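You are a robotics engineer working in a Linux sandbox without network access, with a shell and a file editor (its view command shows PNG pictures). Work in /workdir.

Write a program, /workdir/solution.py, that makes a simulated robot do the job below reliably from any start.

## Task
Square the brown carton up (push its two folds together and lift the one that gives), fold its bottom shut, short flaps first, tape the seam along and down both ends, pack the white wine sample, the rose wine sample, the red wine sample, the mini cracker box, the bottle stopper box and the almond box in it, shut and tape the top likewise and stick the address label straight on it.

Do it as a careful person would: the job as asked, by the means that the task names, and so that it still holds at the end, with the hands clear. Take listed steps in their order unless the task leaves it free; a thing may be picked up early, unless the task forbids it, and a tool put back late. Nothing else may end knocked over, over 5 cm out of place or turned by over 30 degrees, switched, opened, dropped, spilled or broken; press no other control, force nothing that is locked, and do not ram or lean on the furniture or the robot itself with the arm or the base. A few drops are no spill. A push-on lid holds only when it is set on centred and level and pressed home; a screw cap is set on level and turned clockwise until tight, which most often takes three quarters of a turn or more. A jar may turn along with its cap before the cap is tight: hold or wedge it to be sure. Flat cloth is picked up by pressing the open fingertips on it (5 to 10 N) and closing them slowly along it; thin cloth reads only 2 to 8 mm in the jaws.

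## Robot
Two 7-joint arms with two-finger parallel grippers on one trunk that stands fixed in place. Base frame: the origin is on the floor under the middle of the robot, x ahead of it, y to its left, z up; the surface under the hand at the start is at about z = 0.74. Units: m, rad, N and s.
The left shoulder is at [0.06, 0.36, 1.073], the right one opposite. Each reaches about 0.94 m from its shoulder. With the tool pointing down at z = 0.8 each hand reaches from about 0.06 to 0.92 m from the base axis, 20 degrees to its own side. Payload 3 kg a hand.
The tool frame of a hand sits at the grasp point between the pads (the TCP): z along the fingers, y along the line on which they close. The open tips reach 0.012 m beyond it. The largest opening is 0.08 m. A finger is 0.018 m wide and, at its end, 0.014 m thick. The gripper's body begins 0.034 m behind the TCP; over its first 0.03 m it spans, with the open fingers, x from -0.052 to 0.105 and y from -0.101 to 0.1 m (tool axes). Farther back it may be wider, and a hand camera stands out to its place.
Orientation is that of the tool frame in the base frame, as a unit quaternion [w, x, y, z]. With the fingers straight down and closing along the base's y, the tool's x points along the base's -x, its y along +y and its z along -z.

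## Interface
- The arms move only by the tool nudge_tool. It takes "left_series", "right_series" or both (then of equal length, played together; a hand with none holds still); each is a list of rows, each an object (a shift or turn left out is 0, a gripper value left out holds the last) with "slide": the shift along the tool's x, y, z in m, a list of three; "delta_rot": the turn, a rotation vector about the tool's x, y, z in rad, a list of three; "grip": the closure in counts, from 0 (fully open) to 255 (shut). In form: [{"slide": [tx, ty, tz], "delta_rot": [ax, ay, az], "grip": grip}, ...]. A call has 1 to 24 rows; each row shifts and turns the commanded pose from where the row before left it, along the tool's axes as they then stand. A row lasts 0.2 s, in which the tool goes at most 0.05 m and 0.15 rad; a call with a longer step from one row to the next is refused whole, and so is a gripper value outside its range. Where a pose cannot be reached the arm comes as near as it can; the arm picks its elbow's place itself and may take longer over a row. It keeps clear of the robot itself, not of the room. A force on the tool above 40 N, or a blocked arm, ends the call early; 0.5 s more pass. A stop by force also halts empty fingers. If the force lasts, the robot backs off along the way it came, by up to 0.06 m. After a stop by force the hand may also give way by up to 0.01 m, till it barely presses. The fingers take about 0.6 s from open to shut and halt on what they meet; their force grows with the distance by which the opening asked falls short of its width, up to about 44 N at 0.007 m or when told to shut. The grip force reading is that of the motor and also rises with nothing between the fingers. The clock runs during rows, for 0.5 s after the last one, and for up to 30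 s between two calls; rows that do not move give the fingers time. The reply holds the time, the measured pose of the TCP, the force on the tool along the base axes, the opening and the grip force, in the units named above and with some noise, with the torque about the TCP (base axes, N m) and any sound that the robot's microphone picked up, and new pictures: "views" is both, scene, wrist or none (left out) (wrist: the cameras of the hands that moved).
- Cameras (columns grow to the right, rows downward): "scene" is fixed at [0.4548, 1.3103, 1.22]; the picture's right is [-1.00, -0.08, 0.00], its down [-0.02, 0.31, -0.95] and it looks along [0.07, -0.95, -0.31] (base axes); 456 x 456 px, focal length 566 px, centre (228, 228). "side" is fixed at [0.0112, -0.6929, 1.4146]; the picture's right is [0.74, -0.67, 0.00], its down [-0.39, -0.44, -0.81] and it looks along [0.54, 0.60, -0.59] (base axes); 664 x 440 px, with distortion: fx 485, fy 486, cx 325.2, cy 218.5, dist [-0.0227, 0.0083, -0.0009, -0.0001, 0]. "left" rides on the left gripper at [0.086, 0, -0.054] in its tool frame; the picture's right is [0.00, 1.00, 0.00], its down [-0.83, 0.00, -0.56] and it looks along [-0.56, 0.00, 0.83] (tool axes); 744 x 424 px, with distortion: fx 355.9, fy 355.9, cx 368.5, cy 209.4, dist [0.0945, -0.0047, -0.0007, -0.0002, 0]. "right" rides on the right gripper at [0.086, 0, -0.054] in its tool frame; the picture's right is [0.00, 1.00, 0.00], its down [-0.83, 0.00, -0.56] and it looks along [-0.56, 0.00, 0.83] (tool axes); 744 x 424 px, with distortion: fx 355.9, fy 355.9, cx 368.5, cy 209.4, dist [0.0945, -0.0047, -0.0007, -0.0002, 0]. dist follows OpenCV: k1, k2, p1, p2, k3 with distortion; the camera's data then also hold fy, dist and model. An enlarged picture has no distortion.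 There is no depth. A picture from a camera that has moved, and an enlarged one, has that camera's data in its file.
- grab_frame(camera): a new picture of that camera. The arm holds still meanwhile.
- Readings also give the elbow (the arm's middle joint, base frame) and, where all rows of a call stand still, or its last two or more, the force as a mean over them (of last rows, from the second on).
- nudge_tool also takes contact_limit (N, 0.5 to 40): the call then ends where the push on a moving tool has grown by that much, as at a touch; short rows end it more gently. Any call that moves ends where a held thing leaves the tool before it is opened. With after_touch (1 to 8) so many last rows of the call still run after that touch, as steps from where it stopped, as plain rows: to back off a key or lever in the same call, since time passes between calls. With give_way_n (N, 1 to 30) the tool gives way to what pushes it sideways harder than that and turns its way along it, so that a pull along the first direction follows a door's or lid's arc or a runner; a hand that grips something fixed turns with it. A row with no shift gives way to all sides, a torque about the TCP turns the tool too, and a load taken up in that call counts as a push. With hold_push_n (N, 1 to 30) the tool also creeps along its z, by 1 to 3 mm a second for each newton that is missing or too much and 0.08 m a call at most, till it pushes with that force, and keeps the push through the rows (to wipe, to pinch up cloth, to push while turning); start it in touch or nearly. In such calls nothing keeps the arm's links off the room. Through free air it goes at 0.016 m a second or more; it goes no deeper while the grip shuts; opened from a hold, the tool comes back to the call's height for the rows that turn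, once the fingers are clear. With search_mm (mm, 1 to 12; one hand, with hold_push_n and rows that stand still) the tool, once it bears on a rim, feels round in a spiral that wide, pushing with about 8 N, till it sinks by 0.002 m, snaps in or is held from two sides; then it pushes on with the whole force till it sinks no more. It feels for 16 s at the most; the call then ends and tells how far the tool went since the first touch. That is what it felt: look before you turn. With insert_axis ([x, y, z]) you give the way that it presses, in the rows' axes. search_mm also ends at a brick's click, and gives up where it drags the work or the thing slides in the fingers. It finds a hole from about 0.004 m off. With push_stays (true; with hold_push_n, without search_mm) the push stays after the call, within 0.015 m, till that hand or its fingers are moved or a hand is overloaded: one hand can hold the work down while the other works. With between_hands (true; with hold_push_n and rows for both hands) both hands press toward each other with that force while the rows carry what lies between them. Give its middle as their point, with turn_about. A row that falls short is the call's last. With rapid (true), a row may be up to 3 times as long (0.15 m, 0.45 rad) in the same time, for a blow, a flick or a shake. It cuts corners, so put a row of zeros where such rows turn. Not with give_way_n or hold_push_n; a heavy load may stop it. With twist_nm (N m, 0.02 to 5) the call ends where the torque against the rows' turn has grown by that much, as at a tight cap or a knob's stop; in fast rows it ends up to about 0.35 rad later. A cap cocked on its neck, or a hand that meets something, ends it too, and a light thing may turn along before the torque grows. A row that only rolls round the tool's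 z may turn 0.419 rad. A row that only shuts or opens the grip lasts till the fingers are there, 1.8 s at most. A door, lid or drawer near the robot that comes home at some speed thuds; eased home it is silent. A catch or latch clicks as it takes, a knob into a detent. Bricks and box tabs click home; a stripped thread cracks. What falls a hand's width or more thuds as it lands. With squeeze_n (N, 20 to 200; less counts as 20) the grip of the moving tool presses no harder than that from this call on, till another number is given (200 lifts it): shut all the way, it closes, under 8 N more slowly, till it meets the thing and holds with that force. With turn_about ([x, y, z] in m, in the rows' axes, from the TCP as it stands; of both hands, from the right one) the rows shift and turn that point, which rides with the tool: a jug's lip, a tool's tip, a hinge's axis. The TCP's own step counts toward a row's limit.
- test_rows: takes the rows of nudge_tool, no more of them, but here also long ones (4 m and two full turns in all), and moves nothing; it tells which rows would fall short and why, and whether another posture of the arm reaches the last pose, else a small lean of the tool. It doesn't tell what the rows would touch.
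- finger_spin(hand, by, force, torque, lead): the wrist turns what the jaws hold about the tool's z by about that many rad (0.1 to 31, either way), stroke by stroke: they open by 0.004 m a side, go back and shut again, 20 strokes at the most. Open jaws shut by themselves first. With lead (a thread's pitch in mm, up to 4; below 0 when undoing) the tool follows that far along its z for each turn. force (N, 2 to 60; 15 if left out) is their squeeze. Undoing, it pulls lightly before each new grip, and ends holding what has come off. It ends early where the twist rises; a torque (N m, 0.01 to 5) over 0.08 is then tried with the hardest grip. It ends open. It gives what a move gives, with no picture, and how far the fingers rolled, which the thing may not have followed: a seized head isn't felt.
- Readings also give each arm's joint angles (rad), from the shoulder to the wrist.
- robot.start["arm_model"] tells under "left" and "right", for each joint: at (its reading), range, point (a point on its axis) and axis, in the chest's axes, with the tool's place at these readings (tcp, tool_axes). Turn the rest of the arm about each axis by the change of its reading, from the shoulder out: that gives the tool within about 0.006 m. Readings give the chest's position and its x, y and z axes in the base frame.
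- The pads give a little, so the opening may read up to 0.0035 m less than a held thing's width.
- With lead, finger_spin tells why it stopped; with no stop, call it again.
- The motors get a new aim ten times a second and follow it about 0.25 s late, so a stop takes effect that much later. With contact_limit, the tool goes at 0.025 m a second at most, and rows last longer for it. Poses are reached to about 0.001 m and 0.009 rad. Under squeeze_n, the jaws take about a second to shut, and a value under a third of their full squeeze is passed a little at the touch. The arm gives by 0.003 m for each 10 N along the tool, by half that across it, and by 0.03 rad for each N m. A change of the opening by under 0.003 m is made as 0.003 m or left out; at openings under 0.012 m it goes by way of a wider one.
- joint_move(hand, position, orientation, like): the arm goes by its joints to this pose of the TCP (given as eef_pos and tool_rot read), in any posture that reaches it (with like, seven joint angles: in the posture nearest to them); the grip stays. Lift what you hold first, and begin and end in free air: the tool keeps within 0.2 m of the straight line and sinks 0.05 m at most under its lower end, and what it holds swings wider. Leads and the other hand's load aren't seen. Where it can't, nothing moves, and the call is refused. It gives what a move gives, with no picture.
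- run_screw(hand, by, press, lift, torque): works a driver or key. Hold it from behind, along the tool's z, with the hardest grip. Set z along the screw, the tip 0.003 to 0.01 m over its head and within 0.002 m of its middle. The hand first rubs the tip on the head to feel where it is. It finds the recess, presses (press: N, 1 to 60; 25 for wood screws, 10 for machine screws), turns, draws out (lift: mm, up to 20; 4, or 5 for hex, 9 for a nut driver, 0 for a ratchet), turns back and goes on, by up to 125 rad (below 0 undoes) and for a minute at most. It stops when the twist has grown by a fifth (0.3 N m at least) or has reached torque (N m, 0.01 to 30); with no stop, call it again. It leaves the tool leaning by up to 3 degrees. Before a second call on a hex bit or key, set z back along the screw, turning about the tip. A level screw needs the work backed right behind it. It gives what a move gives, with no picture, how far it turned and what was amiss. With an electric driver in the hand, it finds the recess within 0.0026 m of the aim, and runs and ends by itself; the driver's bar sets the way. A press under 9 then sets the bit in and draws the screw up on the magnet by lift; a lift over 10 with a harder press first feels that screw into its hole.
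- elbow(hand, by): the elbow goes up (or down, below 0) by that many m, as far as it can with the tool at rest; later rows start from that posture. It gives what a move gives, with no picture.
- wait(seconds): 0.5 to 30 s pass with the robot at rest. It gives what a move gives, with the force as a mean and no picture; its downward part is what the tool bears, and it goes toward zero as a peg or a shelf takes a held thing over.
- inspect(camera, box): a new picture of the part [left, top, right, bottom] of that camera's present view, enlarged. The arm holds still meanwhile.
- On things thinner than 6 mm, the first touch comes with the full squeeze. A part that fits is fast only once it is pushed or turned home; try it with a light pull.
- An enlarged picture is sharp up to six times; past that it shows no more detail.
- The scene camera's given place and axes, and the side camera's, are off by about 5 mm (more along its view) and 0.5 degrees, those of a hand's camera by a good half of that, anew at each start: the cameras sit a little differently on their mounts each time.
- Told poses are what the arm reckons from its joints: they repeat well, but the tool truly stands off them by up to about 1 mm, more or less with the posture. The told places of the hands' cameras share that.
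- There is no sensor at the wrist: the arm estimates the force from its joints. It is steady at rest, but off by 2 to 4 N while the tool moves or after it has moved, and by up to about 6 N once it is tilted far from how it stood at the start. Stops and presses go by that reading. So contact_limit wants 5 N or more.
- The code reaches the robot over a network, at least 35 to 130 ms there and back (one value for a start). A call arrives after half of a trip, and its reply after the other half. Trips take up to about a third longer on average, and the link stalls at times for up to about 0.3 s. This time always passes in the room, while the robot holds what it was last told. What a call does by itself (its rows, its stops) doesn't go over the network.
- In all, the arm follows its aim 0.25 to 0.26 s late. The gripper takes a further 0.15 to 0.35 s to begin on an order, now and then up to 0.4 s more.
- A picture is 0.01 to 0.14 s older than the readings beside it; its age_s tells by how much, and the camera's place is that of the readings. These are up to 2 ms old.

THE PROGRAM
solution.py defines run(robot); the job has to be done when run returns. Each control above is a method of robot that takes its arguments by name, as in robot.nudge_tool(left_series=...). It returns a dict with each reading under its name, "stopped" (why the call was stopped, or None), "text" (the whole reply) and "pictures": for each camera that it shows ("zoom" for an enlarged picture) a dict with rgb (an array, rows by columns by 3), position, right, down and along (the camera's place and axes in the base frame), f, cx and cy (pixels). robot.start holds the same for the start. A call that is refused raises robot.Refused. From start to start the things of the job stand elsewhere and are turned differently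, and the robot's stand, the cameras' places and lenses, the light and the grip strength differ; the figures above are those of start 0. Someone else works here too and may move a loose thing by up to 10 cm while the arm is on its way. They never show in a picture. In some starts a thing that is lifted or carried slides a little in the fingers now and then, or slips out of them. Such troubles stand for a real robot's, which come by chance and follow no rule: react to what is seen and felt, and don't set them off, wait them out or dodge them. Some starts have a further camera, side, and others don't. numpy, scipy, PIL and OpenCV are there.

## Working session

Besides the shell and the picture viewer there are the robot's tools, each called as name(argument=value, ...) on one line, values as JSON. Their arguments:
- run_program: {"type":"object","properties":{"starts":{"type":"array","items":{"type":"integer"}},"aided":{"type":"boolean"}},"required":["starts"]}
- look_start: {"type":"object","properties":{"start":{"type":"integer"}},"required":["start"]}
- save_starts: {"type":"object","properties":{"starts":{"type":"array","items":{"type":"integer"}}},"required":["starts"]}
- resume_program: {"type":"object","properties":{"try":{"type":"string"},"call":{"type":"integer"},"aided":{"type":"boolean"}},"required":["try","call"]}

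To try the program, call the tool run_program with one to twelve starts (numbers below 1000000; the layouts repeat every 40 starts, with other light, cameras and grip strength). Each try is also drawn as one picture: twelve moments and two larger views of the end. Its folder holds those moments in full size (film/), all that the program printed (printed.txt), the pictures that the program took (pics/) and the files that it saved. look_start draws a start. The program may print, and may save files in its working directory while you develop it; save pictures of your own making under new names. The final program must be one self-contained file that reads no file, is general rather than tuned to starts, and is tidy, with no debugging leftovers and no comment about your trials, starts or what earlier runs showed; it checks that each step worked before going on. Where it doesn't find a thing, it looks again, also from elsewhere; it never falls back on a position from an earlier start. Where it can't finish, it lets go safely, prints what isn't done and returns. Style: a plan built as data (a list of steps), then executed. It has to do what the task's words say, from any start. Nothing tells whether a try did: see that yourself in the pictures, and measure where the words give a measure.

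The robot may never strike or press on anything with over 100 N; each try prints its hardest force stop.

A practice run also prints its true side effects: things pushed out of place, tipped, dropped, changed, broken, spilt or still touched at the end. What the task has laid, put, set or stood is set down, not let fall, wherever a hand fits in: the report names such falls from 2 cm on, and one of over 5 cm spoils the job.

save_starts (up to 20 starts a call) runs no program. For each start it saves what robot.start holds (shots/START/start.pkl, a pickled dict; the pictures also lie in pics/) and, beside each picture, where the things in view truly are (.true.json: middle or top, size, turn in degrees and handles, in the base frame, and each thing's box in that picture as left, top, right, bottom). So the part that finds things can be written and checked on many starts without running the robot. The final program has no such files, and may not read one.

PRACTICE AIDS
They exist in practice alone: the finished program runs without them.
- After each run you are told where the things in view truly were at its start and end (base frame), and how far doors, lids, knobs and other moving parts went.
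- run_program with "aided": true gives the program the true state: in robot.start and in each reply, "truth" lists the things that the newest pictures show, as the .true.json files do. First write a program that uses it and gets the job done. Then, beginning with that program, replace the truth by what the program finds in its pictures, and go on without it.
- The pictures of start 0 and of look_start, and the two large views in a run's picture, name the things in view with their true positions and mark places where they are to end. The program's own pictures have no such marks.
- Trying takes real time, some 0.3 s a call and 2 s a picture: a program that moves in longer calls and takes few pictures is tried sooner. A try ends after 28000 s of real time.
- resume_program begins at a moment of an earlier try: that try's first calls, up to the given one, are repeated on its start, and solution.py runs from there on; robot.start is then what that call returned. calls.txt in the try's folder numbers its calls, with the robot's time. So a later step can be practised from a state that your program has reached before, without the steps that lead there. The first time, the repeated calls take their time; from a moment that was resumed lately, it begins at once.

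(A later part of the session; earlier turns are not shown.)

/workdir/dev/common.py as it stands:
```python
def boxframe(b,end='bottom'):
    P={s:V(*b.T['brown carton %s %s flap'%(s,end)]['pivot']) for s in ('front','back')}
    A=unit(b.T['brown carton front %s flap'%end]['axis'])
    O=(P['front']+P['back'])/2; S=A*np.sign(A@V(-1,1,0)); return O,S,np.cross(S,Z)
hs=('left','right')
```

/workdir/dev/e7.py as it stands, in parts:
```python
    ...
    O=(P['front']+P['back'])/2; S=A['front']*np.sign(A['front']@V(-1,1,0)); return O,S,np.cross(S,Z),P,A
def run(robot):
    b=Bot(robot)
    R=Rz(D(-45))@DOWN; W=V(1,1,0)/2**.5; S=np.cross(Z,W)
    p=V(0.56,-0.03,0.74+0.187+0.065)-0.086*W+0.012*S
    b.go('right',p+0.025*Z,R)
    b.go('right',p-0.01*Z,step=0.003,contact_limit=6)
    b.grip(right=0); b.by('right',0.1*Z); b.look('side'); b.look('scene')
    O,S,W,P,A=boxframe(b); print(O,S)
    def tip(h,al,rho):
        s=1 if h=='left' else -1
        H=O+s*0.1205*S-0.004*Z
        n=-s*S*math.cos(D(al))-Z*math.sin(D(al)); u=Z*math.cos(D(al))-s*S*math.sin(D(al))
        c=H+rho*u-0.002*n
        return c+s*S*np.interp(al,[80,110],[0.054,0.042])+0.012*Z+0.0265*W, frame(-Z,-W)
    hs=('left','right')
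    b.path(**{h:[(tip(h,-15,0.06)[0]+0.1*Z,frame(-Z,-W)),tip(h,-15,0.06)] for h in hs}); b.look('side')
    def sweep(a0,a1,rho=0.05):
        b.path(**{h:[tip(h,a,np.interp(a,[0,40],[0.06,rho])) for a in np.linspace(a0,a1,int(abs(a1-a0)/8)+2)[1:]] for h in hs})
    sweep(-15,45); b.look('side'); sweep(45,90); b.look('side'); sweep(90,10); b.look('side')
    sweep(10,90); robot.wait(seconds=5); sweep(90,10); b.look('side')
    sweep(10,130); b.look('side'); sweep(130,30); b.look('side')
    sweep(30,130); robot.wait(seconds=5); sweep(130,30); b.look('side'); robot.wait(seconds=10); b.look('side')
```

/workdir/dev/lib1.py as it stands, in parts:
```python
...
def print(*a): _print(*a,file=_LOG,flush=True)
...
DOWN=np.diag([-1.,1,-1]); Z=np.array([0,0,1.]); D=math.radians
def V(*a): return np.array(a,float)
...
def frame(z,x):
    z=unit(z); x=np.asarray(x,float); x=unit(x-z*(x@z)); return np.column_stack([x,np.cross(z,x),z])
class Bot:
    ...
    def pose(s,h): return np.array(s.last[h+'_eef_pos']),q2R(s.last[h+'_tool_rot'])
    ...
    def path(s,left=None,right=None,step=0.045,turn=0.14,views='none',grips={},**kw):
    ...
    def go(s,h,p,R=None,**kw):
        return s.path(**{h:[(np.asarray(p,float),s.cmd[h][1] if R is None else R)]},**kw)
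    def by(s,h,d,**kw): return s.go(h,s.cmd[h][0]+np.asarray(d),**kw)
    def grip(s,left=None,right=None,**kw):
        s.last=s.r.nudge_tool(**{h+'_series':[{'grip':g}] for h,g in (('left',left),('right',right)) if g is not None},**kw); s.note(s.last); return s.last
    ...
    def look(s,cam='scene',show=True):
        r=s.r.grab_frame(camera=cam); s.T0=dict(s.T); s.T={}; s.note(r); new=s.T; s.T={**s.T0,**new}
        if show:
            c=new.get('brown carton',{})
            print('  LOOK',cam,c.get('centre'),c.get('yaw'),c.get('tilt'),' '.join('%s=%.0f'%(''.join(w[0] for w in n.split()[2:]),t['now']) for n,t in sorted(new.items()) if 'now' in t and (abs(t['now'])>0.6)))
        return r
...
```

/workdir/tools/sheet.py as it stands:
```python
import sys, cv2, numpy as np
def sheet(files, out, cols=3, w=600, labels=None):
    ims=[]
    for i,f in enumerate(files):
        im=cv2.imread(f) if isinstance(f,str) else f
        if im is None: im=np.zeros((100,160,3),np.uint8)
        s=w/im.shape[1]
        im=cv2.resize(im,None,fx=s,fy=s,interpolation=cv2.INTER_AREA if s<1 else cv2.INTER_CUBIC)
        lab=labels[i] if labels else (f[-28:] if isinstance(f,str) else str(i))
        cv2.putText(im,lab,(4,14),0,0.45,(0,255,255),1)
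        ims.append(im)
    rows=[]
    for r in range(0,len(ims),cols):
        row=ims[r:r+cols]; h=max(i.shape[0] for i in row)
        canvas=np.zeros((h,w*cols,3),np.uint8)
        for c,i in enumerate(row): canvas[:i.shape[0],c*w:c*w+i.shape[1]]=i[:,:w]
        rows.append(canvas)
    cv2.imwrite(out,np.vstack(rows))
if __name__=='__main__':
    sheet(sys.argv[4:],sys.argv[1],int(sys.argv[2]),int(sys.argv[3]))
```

View /workdir/view/a.png

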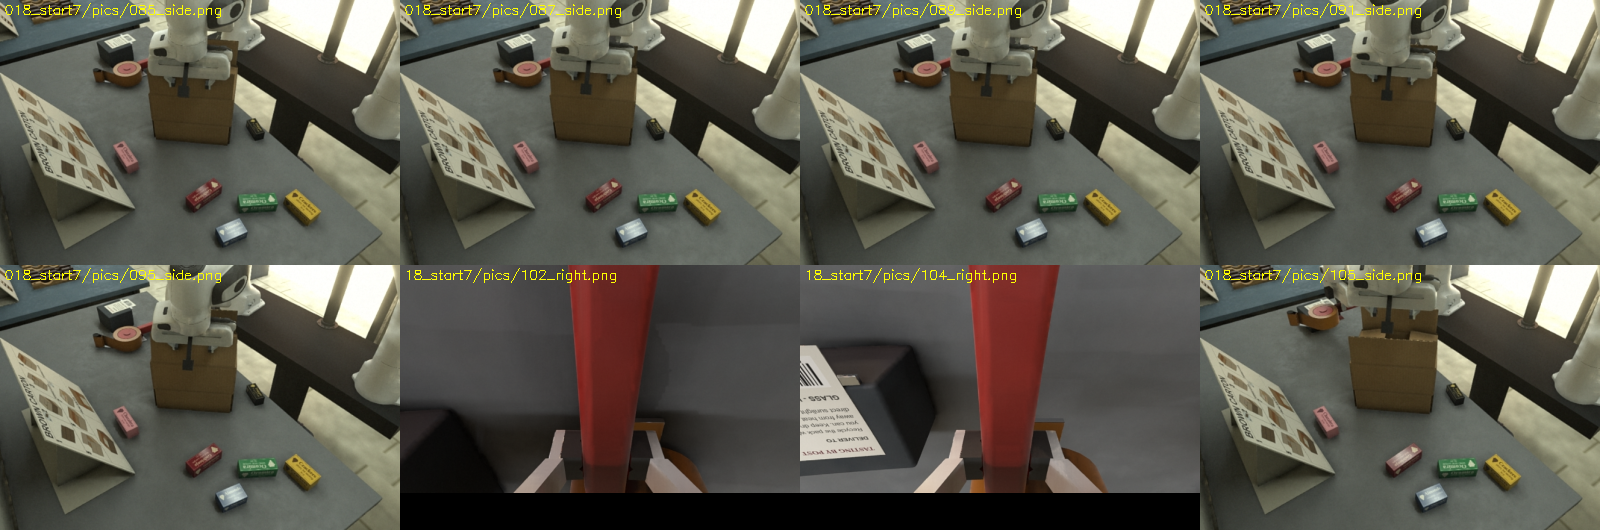

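```bash
cd /workdir
python3 - <<'EOF'
s=open('dev/e7.py').read()
i=s.index("    def tip("); j=s.index("    hs=(")
k=s.index("    def sweep"); l=s.index("    sweep(-15,45)")
open('dev/e9.py','w').write("""def run(robot):
    b=Bot(robot); b.look('scene'); b.look('side'); O,S,W=boxframe(b); b.quiet=True
"""+s[i:j]+s[k:l]+"""    for t in (10,20,30,60):
        sweep(30,130); b.look('side')
        for _ in range((t+29)//30): robot.wait(seconds=min(t,30))
        sweep(130,50); b.look('side')
    robot.wait(seconds=30); b.look('side')
    b.quiet=False
    sweep(50,150,0.04); b.look('side'); robot.wait(seconds=5); sweep(150,50,0.04); b.look('side')
""")
EOF
cat dev/lib1.py dev/common.py dev/e9.py > solution.py
```

```text
(no output)
```

resume_program(try="017_start7", call=57, aided=true)

```text
start 7: the program ran to its end; ended at 294 s after 30 calls; force stops 0; side effects: none; picture: runs/019_start7/film.png
truly, at the start (base frame, m): brown carton middle [0.593, 0.024, 0.742], turned -100.0 degrees; white wine sample middle [0.623, 0.329, 0.758], turned -35.0 degrees; brown carton inside top [0.549, 0.032, 0.828], turned -100.0 degrees; rose wine sample middle [0.821, -0.024, 0.758], turned 86.0 degrees; red wine sample middle [0.719, 0.226, 0.758], turned 1.0 degrees; mini cracker box middle [0.539, 0.413, 0.757], turned 88.0 degrees; bottle stopper box middle [0.423, 0.128, 0.756], turned 70.0 degrees; almond box middle [0.734, 0.352, 0.755], turned 167.0 degrees; address label middle [0.539, -0.576, 0.815], turned -90.0 degrees; brown carton back wall middle [0.563, -0.143, 0.752], turned to 178.0 degrees (shut 90.0, open 0.0); brown carton right wall middle [0.557, -0.178, 0.745], turned to 2.0 degrees (shut 90.0, open 0.0); brown carton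 back bottom flap middle [0.471, -0.126, 0.752], turned to 0.0 degrees (shut 90.0, open 0.0); brown carton right bottom flap middle [0.468, -0.161, 0.745], turned to -0.0 degrees (shut 90.0, open 0.0); brown carton back top flap middle [0.655, -0.16, 0.752], turned to 0.0 degrees (shut 90.0, open 0.0); brown carton right top flap middle [0.645, -0.193, 0.745], turned to -0.0 degrees (shut 90.0, open 0.0); brown carton left bottom flap middle [0.511, 0.075, 0.749], turned to 0.0 degrees (shut 90.0, open 0.0)
truly, at the end (base frame, m): brown carton middle [0.612, 0.041, 0.876], turned 136.0 degrees; white wine sample middle [0.623, 0.332, 0.758], turned -34.0 degrees; rose wine sample middle [0.821, -0.024, 0.758], turned 86.0 degrees; red wine sample middle [0.719, 0.226, 0.758], turned 1.0 degrees; mini cracker box middle [0.539, 0.413, 0.757], turned 88.0 degrees; bottle stopper box middle [0.423, 0.128, 0.756], turned 70.0 degrees; almond box middle [0.734, 0.352, 0.755], turned 167.0 degrees; address label middle [0.539, -0.576, 0.815], turned -90.0 degrees; brown carton right bottom flap middle [0.491, 0.036, 0.916], turned to 100.0 degrees (shut 90.0, open 0.0); brown carton left bottom flap middle [0.607, -0.073, 0.916], turned to 99.6 degrees (shut 90.0, open 0.0); brown carton right wall middle [0.462, 0.066, 0.876], turned to 87.7 degrees (shut 90.0, open 0.0); brown carton left wall middle [0.636, -0.104, 0.876], turned to 87.7 degrees (shut 90.0, open 0.0); brown carton front bottom flap middle [0.612, 0.042, 0.97], turned to -1.4 degrees (shut 90.0, open 0.0); brown carton back bottom flap middle [0.485, -0.079, 0.97], turned to -1.4 degrees (shut 90.0, open 0.0); brown carton right top flap middle [0.462, 0.067, 0.787], turned to 0.0 degrees (shut 90.0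, open 0.0); brown carton left top flap middle [0.636, -0.104, 0.787], turned to -0.0 degrees (shut 90.0, open 0.0)
truly, parts that move: brown carton back wall turns from 90 (shut) to 0 (open) degrees: 178 at the start, 92.3 to 178 on the way, 92.3 at the end; brown carton right wall turns from 90 (shut) to 0 (open) degrees: 2 at the start, 2 to 87.8 on the way, 87.7 at the end; brown carton back bottom flap turns from 90 (shut) to 0 (open) degrees: 0 at the start, -1.5 to 0 on the way, -1.4 at the end; brown carton right bottom flap turns from 90 (shut) to 0 (open) degrees: -0 at the start, -0 to 157.7 on the way, 100 at the end; brown carton back top flap turns from 90 (shut) to 0 (open) degrees: 0 at the start, 0 to 0 on the way, 0 at the end; brown carton right top flap turns from 90 (shut) to 0 (open) degrees: -0 at the start, -0 to -0 on the way, 0 at the end; brown carton left bottom flap turns from 90 (shut) to 0 (open) degrees: 0 at the start, 0 to 155.5 on the way, 99.6 at the end; brown carton left wall turns from 90 (shut) to 0 (open) degrees: 87.8 at the start, 87.6 to 87.8 on the way, 87.7 at the end
```

```bash
cd /workdir; R=$(ls -d runs/*|tail -1); cat $R/log.txt | cut -c1-250
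```

```text
  LOOK scene [0.617, 0.034, 0.876] 135.0 90 bbf=-2 fbf=-2 lbf=79 lw=88 rbf=82 rw=88
  LOOK side [0.617, 0.034, 0.876] 135.0 90 bbf=-2 fbf=-2 lbf=79 lw=88 rbf=82 rw=88
  LOOK side [0.617, 0.035, 0.876] 136.0 90 bw=92 fbf=-1 lbf=128 lw=88 rbf=143 rw=88
  LOOK side [0.616, 0.036, 0.876] 136.0 90 bbf=-1 fbf=-1 lbf=79 lw=88 rbf=89 rw=88
  LOOK side [0.614, 0.038, 0.876] 136.0 90 bw=92 fbf=-1 lbf=130 lw=88 rbf=140 rw=88
  LOOK side [0.615, 0.037, 0.876] 136.0 90 bbf=-1 fbf=-1 lbf=79 lw=88 rbf=89 rw=88
  LOOK side [0.614, 0.039, 0.876] 136.0 90 bw=92 fbf=-1 lbf=131 lw=88 rbf=138 rw=88
  LOOK side [0.614, 0.038, 0.876] 135.0 90 bbf=-1 fbf=-1 lbf=79 lw=88 rbf=89 rw=88
  LOOK side [0.613, 0.04, 0.876] 136.0 90 bw=92 fbf=-1 lbf=132 lw=88 rbf=138 rw=88
  LOOK side [0.613, 0.039, 0.876] 136.0 90 bbf=-1 fbf=-1 lbf=80 lw=88 rbf=89 rw=88
  LOOK side [0.613, 0.039, 0.876] 136.0 90 bbf=-1 fbf=-1 lbf=80 lw=88 rbf=89 rw=88
 284.8 l [0.4728 0.0913 0.9039] err [ 0.4 -0.9  2.5] 0.005 F [2.4, -4.0, 5.3] w 0.0496  
 284.8 r [ 0.6711 -0.1029  0.9035] err [-1.7  2.6  2.1] 0.009 F [-3.1, 2.8, 4.5] w 0.08  
  LOOK side [0.612, 0.041, 0.876] 136.0 90 bw=92 fbf=-1 lbf=155 lw=88 rbf=158 rw=88
 293.6 l [0.4692 0.0955 0.9631] err [-0.   0.2  0.9] 0.004 F [-0.5, -1.6, -0.4] w 0.049  
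 293.6 r [ 0.6763 -0.1081  0.963 ] err [0.3 0.4 0.8] 0.003 F [-1.5, 0.8, -0.6] w 0.08  
  LOOK side [0.612, 0.041, 0.876] 136.0 90 bbf=-1 fbf=-1 lbf=100 lw=88 rbf=100 rw=88
```

```bash
cd /workdir
cat > dev/e10.py <<'EOF'
def run(robot):
    b=Bot(robot); b.look('scene'); b.look('side')
    O,S,W=boxframe(b); print(O,S); b.grip(255,0)
    b.path(**{h:[(b.cmd[h][0]+0.1*Z,b.cmd[h][1])] for h in hs})
    t=D(35); RB=frame(-Z*math.cos(t)-S*math.sin(t),S)
    def edge(w,al,pre,rho=0.086,s=0.105):
        c=O+0.086*w+s*S+(rho-pre)*(Z*math.cos(D(al))-w*math.sin(D(al)))+0.00175*Z*math.sin(D(al))
        return c-0.012*RB[:,2]-0.007*RB[:,0],RB
    b.go('left',edge(W,0,0)[0]+0.08*S+0.06*Z,RB)
    t=D(25); RA=frame(-Z*math.cos(t)-W*math.sin(t),-W); pa=O-0.05*W-0.012*Z-0.012*RA[:,2]
    b.go('right',pa+0.16*Z,RA); b.go('right',pa+0.05*Z); b.go('right',pa,step=0.01); b.look('side')
    b.go('left',*edge(W,0,-0.015)); b.go('left',*edge(W,0,0.01),step=0.002,contact_limit=6); print('touch',(b.pose('left')[0]-edge(W,0,0)[0])@Z)
    b.path(left=[edge(W,a,0.004) for a in (0,3,6,10,15,20)]); b.look('side')
    b.path(left=[edge(W,a,0.003) for a in np.linspace(20,50,7)]); b.look('side')
    b.by('right',0.16*Z); b.go('right',V(0.5,-0.35,1.05),DOWN)
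    b.path(left=[edge(W,a,np.interp(a,[50,90],[0.003,0.012])) for a in np.linspace(50,90,9)]); b.look('side'); robot.wait(seconds=3)
    b.path(left=[edge(W,a,np.interp(a,[30,90],[-0.01,0.012])) for a in np.linspace(90,30,9)]); b.look('side')
    O,S,W=boxframe(b)
    b.go('left',*edge(W,0,-0.02)); b.go('left',*edge(-W,0,-0.02))
    b.path(left=[edge(-W,0,p) for p in (-0.01,-0.005,-0.002,0,0.002)]+[edge(-W,a,0.004) for a in (0,3,6,10,15,20)]); b.look('side')
    b.path(left=[edge(-W,a,0.003) for a in np.linspace(20,50,7)]); b.look('side')
    b.path(left=[edge(-W,a,np.interp(a,[50,90],[0.003,0.012])) for a in np.linspace(50,90,9)]); b.look('side'); robot.wait(seconds=3)
    b.path(left=[edge(-W,a,np.interp(a,[30,90],[-0.01,0.012])) for a in np.linspace(90,30,9)]); b.look('side')
EOF
cat dev/lib1.py dev/common.py dev/e10.py > solution.py
```

```text
(no output)
```

resume_program(try="017_start7", call=57, aided=true)

```text
start 7: the program ran to its end; ended at 147 s after 33 calls; force stops 4, the hardest at 56 N; side effects: parcel back bottom is still touched; picture: runs/020_start7/film.png
truly, at the start (base frame, m): brown carton middle [0.593, 0.024, 0.742], turned -100.0 degrees; white wine sample middle [0.623, 0.329, 0.758], turned -35.0 degrees; brown carton inside top [0.549, 0.032, 0.828], turned -100.0 degrees; rose wine sample middle [0.821, -0.024, 0.758], turned 86.0 degrees; red wine sample middle [0.719, 0.226, 0.758], turned 1.0 degrees; mini cracker box middle [0.539, 0.413, 0.757], turned 88.0 degrees; bottle stopper box middle [0.423, 0.128, 0.756], turned 70.0 degrees; almond box middle [0.734, 0.352, 0.755], turned 167.0 degrees; address label middle [0.539, -0.576, 0.815], turned -90.0 degrees; brown carton back wall middle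 [0.563, -0.143, 0.752], turned to 178.0 degrees (shut 90.0, open 0.0); brown carton right wall middle [0.557, -0.178, 0.745], turned to 2.0 degrees (shut 90.0, open 0.0); brown carton back bottom flap middle [0.471, -0.126, 0.752], turned to 0.0 degrees (shut 90.0, open 0.0); brown carton right bottom flap middle [0.468, -0.161, 0.745], turned to -0.0 degrees (shut 90.0, open 0.0); brown carton back top flap middle [0.655, -0.16, 0.752], turned to 0.0 degrees (shut 90.0, open 0.0); brown carton right top flap middle [0.645, -0.193, 0.745], turned to -0.0 degrees (shut 90.0, open 0.0); brown carton left bottom flap middle [0.511, 0.075, 0.749], turned to 0.0 degrees (shut 90.0, open 0.0)
truly, at the end (base frame, m): brown carton middle [0.554, -0.118, 0.876], turned 160.0 degrees; white wine sample middle [0.623, 0.332, 0.758], turned -34.0 degrees; rose wine sample middle [0.821, -0.024, 0.758], turned 86.0 degrees; red wine sample middle [0.719, 0.226, 0.758], turned 1.0 degrees; mini cracker box middle [0.539, 0.413, 0.757], turned 88.0 degrees; bottle stopper box middle [0.423, 0.128, 0.756], turned 70.0 degrees; almond box middle [0.734, 0.352, 0.755], turned 167.0 degrees; address label middle [0.539, -0.576, 0.815], turned -90.0 degrees; brown carton back bottom flap middle [0.499, -0.272, 0.969], turned to 13.3 degrees (shut 90.0, open 0.0); brown carton right bottom flap middle [0.45, -0.173, 0.929], turned to 82.2 degrees (shut 90.0, open 0.0); brown carton right wall middle [0.41, -0.159, 0.876], turned to 89.9 degrees (shut 90.0, open 0.0); brown carton front bottom flap middle [0.55, -0.129, 0.968], turned to 16.3 degrees (shut 90.0, open 0.0); brown carton back wall middle [0.495, -0.281, 0.876], turned to 90.1 degrees (shut 90.0, open 0.0); brown carton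 left bottom flap middle [0.599, -0.226, 0.929], turned to 81.4 degrees (shut 90.0, open 0.0); brown carton left wall middle [0.639, -0.241, 0.876], turned to 89.9 degrees (shut 90.0, open 0.0); brown carton right top flap middle [0.41, -0.159, 0.786], turned to -0.1 degrees (shut 90.0, open 0.0)
truly, parts that move: brown carton back wall turns from 90 (shut) to 0 (open) degrees: 178 at the start, 89.9 to 178 on the way, 90.1 at the end; brown carton right wall turns from 90 (shut) to 0 (open) degrees: 2 at the start, 2 to 90.1 on the way, 89.9 at the end; brown carton back bottom flap turns from 90 (shut) to 0 (open) degrees: 0 at the start, -1.5 to 16.5 on the way, 13.3 at the end; brown carton right bottom flap turns from 90 (shut) to 0 (open) degrees: -0 at the start, -0 to 101.1 on the way, 82.2 at the end; brown carton back top flap turns from 90 (shut) to 0 (open) degrees: 0 at the start, -0.1 to 1 on the way, -0.1 at the end; brown carton right top flap turns from 90 (shut) to 0 (open) degrees: -0 at the start, -0.1 to -0 on the way, -0.1 at the end; brown carton left bottom flap turns from 90 (shut) to 0 (open) degrees: 0 at the start, 0 to 101.5 on the way, 81.4 at the end; brown carton left wall turns from 90 (shut) to 0 (open) degrees: 87.8 at the start, 87.7 to 90.1 on the way, 89.9 at the end
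```

```bash
cd /workdir; R=$(ls -d runs/*|tail -1); cat $R/log.txt | cut -c1-220; python3 tools/sheet.py view/a.png 4 400 $(ls $R/pics/*.png | tail -n 9|head -8)
```

```text
  LOOK scene [0.617, 0.034, 0.876] 135.0 90 bbf=-2 fbf=-2 lbf=79 lw=88 rbf=82 rw=88
  LOOK side [0.617, 0.034, 0.876] 135.0 90 bbf=-2 fbf=-2 lbf=79 lw=88 rbf=82 rw=88
[ 0.554  -0.0255  0.927 ] [-0.7121  0.7021 -0.    ]
 105.9 l [0.4715 0.0959 1.0814] err [0.1 0.  0.6] 0.000 F [-0.6, -0.3, -1.4] w 0.0  
 105.9 r [ 0.6837 -0.1171  1.0803] err [-0.3  0.3  0. ] 0.003 F [0.2, -0.9, -1.6] w 0.08  
 108.9 l [0.4821 0.1662 1.0865] err [ 0.3 -0.2 -0.3] 0.006 F [-1.1, -2.3, -0.8] w 0.0  
 110.3 r [ 0.5231 -0.0582  1.0866] err [ 0.6 -0.7  0.7] 0.006 F [2.4, 2.3, -2.0] w 0.08  
 111.5 r [ 0.5225 -0.057   0.9766] err [0.  0.5 0.7] 0.002 F [0.2, 0.7, 0.3] w 0.08  
 113.1 r [ 0.5221 -0.0571  0.926 ] err [-0.4  0.4  0.1] 0.002 F [-0.3, 1.6, 4.4] w 0.08  
  LOOK side [0.617, 0.034, 0.876] 135.0 90 bbf=-2 btf=1 bw=92 fbf=-1 lbf=101 lw=88 rbf=101 rw=88
 114.3 l [0.5389 0.1102 1.0417] err [ 0.1 -0.1 -0.1] 0.008 F [-1.3, 0.0, -0.6] w 0.0  
 116.9 l [0.5394 0.1111 1.0281] err [ 0.6  0.8 11.3] 0.006 F [-1.4, -1.6, 0.9] w 0.0   row 10 (left hand):  changed by as much as was asked; the 
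touch 0.001255140414074818
 118.7 l [0.5195 0.0909 1.0236] err [0.4 0.6 5.1] 0.008 F [1.1, 1.3, 14.5] w 0.0  
  LOOK side [0.617, 0.034, 0.876] 135.0 90 bbf=-2 btf=1 bw=92 fbf=18 lbf=100 lw=88 rbf=100 rw=88
 120.8 l [0.4952 0.0655 1.0009] err [1.  0.5 5.4] 0.009 F [1.2, -0.4, 15.7] w 0.0  
  LOOK side [0.618, 0.035, 0.876] 135.0 90 bbf=-2 bw=92 fbf=46 lbf=102 lw=88 rbf=101 rw=88
 121.9 r [ 0.5235 -0.0596  0.9562] err [   1.    -2.1 -129.7] 0.023 F [0.7, 0.3, -1.1] w 0.08   row 3 (right hand):  passed its limit at 56 N (the reading
 124.8 r [ 0.5014 -0.3497  1.0486] err [ 1.4  0.3 -1.4] 0.010 F [0.7, 0.0, 0.6] w 0.08  
 127.2 l [0.4881 0.0579 0.9472] err [1.3 0.3 4.6] 0.010 F [-1.9, 0.7, -0.3] w 0.0  
  LOOK side [0.534, -0.146, 0.876] 166.0 90 bbf=-1 bw=92 fbf=19 lbf=88 lw=88 rbf=82 rw=88
 133.2 l [0.5053 0.0759 1.0299] err [ 0.2 -0.2  5. ] 0.009 F [-0.9, -1.4, -1.5] w 0.0  
  LOOK side [0.534, -0.146, 0.876] 166.0 90 bbf=-1 bw=92 fbf=19 lbf=88 lw=88 rbf=82 rw=88
 135.1 l [ 0.4282 -0.1194  1.0505] err [0.3 0.1 3.7] 0.011 F [-0.9, 0.4, -0.3] w 0.0  
 136.5 l [ 0.3864 -0.2861  1.0494] err [-0.2  0.4  2.6] 0.011 F [0.2, 1.3, -0.7] w 0.0  
 139.3 l [ 0.3938 -0.2598  1.026 ] err [ 0.5 -0.6  7.5] 0.015 F [-2.0, -4.8, 8.6] w 0.0  
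  LOOK side [0.536, -0.139, 0.876] 165.0 90 bbf=11 bw=91 fbf=19 lbf=85 lw=89 rbf=82 rw=89
 141.7 l [ 0.4047 -0.2249  1.0237] err [ 2.8 -0.2 28.2] 0.037 F [-1.9, -2.9, 9.7] w 0.0 [-0.894, -0.77, 1.871, 2.005, 1.178, 0.442, -0.454]  row 7 (left hand):  passed its limit at 41 N (the readings
  LOOK side [0.549, -0.121, 0.876] 161.0 90 bbf=16 bw=90 fbf=18 lbf=82 lw=90 rbf=82 rw=90
 142.7 l [ 0.4057 -0.2247  1.0256] err [  1.3 -10.1  83. ] 0.035 F [-3.2, 0.6, 8.9] w 0.0 [-0.894, -0.77, 1.868, 2.004, 1.171, 0.447, -0.445]  row 2 (left hand):  passed its limit at 56 N (the readings
  LOOK side [0.553, -0.117, 0.876] 161.0 90 bbf=12 bw=90 fbf=18 lbf=81 lw=90 rbf=82 rw=90
 147.3 l [ 0.4065 -0.2231  1.0253] err [ 8.4 16.8  0.4] 0.052 F [-1.4, 0.0, 6.1] w 0.0003 [-0.894, -0.761, 1.876, 2.012, 1.19, 0.421, -0.463]  row 2 (left hand):  passed its limit at 49 N (the readings
  LOOK side [0.554, -0.118, 0.876] 160.0 90 bbf=13 bw=90 fbf=16 lbf=81 lw=90 rbf=82 rw=90
```

View /workdir/view/a.png

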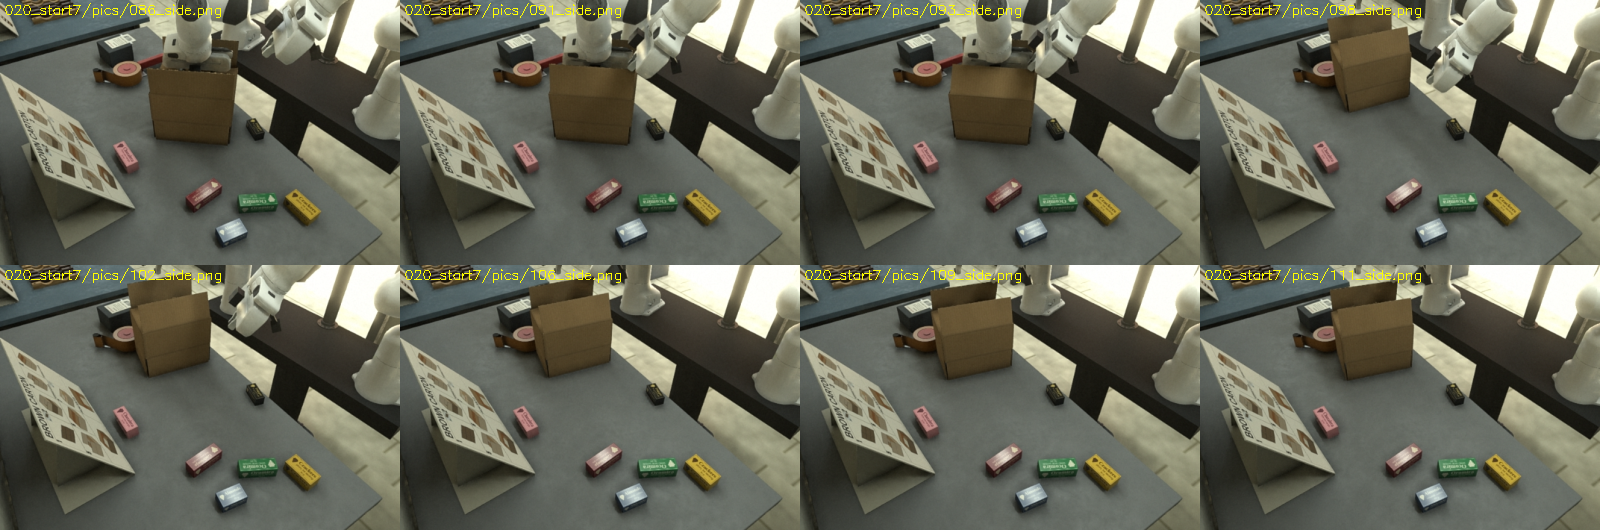

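```bash
cd /workdir && ls dev tools runs && cat dev/lib1.py dev/common.py
```

```text
dev:
common.py
e1.py
e10.py
e2.py
e3.py
e4.py
e5.py
e6.py
e7.py
e8.py
e9.py
lib0.py
lib1.py

runs:
003_start0
004_start0
005_start0
006_start0
007_start0
008_start0
009_start0
010_start7
011_start7
012_start7
013_start7
014_start7
015_start7
016_start7
017_start7
018_start7
019_start7
020_start7

tools:
kin.py
ortho.py
sheet.py
summ.py
tri.py
import numpy as np, cv2, json, math, time
from scipy.spatial.transform import Rotation as Rot
np.set_printoptions(precision=4,suppress=True,linewidth=200)
_LOG=open('log.txt','w'); _print=print
def print(*a): _print(*a,file=_LOG,flush=True)
def q2R(q): return Rot.from_quat([q[1],q[2],q[3],q[0]]).as_matrix()
def R2q(R):
    q=Rot.from_matrix(R).as_quat(); return [float(q[3]),float(q[0]),float(q[1]),float(q[2])]
def rv(v): return Rot.from_rotvec(np.asarray(v,float)).as_matrix()
def logR(R): return Rot.from_matrix(R).as_rotvec()
def Rz(a): return rv([0,0,a])
DOWN=np.diag([-1.,1,-1]); Z=np.array([0,0,1.]); D=math.radians
def V(*a): return np.array(a,float)
def unit(v): v=np.asarray(v,float); return v/np.linalg.norm(v)
def frame(z,x):
    z=unit(z); x=np.asarray(x,float); x=unit(x-z*(x@z)); return np.column_stack([x,np.cross(z,x),z])
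class Bot:
    def __init__(s,robot):
        s.r=robot; s.last=robot.start; s.T={}
        s.cmd={h:s.pose(h) for h in ('left','right')}; s.note(robot.start); s.quiet=False
    def note(s,r):
        tr=r.get('truth')
        if tr:
            for t in (tr['things'] if isinstance(tr,dict) else tr): s.T[t['name']]=t
    def pose(s,h): return np.array(s.last[h+'_eef_pos']),q2R(s.last[h+'_tool_rot'])
    def force(s,h): return np.array(s.last[h+'_contact_force'])
    def path(s,left=None,right=None,step=0.045,turn=0.14,views='none',grips={},**kw):
        ways={h:w for h,w in (('left',left),('right',right)) if w is not None}
        cur={h:s.cmd[h] for h in ways}; seq={h:[] for h in ways}
        for i in range(len(next(iter(ways.values())))):
            k=1
            for h in ways:
                p,R=cur[h]; p1,R1=ways[h][i]
                k=max(k,int(math.ceil(max(np.linalg.norm(p1-p)/step,np.linalg.norm(logR(R.T@R1))/turn)-1e-6)))
            for h in ways:
                p,R=cur[h]; p1,R1=ways[h][i]; w=logR(R.T@R1)
                for j in range(1,k+1): seq[h].append((p+(np.asarray(p1)-p)*j/k,R@rv(w*j/k)))
                cur[h]=(np.asarray(p1,float),R1)
        n=len(next(iter(seq.values())))
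        for a in range(0,n,24):
            args={}
            for h in ways:
                p,R=s.cmd[h]; rows=[]
                for p1,R1 in seq[h][a:a+24]:
                    rows.append({'slide':(R.T@(p1-p)).tolist(),'delta_rot':logR(R.T@R1).tolist()}); p,R=p1,R1
                if h in grips and a==0: rows[0]['grip']=grips[h]
                args[h+'_series']=rows; s.cmd[h]=(p,R)
            s.last=s.r.nudge_tool(**args,views=views if a+24>=n else 'none',**kw); s.note(s.last)
            if s.last['stopped']: break
        for h in ways:
            pp,RR=s.pose(h); p,R=s.cmd[h]; e=np.linalg.norm(logR(RR.T@R))
            if not s.quiet or s.last['stopped']: print(' %.1f'%s.last['clock'],h[0],pp,'err',np.round((pp-p)*1000,1),'%.3f'%e,'F',s.last[h+'_contact_force'],'w',s.last[h+'_grip_width'],s.last[h+'_joint angles'] if e>0.03 else '',(s.last['stopped'] or '')[:90].replace('stopped in','').replace('the force on the tool',''))
            if s.last['stopped'] or 'hold_push_n' in kw or np.linalg.norm(pp-p)>0.015 or e>0.08: s.cmd[h]=(pp,RR)
        return s.last
    def go(s,h,p,R=None,**kw):
        return s.path(**{h:[(np.asarray(p,float),s.cmd[h][1] if R is None else R)]},**kw)
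    def by(s,h,d,**kw): return s.go(h,s.cmd[h][0]+np.asarray(d),**kw)
    def grip(s,left=None,right=None,**kw):
        s.last=s.r.nudge_tool(**{h+'_series':[{'grip':g}] for h,g in (('left',left),('right',right)) if g is not None},**kw); s.note(s.last); return s.last
    def jm(s,h,p,R,like=None):
        s.last=s.r.joint_move(hand=h,position=list(map(float,p)),orientation=R2q(R),**({'like':list(like)} if like is not None else {}))
        s.cmd[h]=(np.asarray(p,float),R); print(' jm',h,s.pose(h)[0]-p,s.last[h+'_joint angles'],s.last['stopped'] or '')
    def look(s,cam='scene',show=True):
        r=s.r.grab_frame(camera=cam); s.T0=dict(s.T); s.T={}; s.note(r); new=s.T; s.T={**s.T0,**new}
        if show:
            c=new.get('brown carton',{})
            print('  LOOK',cam,c.get('centre'),c.get('yaw'),c.get('tilt'),' '.join('%s=%.0f'%(''.join(w[0] for w in n.split()[2:]),t['now']) for n,t in sorted(new.items()) if 'now' in t and (abs(t['now'])>0.6)))
        return r
    def zoomat(b,cam,P,half,c=None):
        if c is None: c=b.r.grab_frame(camera=cam)['pictures'][cam]
        d=np.asarray(P)-c['position']; z=d@c['along']
        u=c['cx']+c['f']*(d@c['right'])/z; v=c['cy']+c['f']*(d@c['down'])/z; h=half*c['f']/z
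        H,W=c['rgb'].shape[:2]
        r=b.r.inspect(camera=cam,box=[int(max(0,u-h*W/H)),int(max(0,v-h)),int(min(W,u+h*W/H)),int(min(H,v+h))]); b.note(r); return r
CAMP=V(0.086,0,-0.054); CAMZ=V(-0.5592,0,0.829)
def campose(P,along,up):
    """tool pose that puts the wrist camera at P looking along; up = direction of the picture's top"""
    along=unit(along); up=unit(np.asarray(up,float)-along*(np.asarray(up,float)@along))
    Rc=np.column_stack([np.cross(-up,along),-up,along])
    Ct=np.column_stack([V(0,1,0),V(-0.829,0,-0.5592),CAMZ]); R=Rc@Ct.T
    u,_,vt=np.linalg.svd(R); R=u@vt
    return np.asarray(P,float)-R@CAMP,R
def boxframe(b,end='bottom'):
    P={s:V(*b.T['brown carton %s %s flap'%(s,end)]['pivot']) for s in ('front','back')}
    A=unit(b.T['brown carton front %s flap'%end]['axis'])
    O=(P['front']+P['back'])/2; S=A*np.sign(A@V(-1,1,0)); return O,S,np.cross(S,Z)
hs=('left','right')
```

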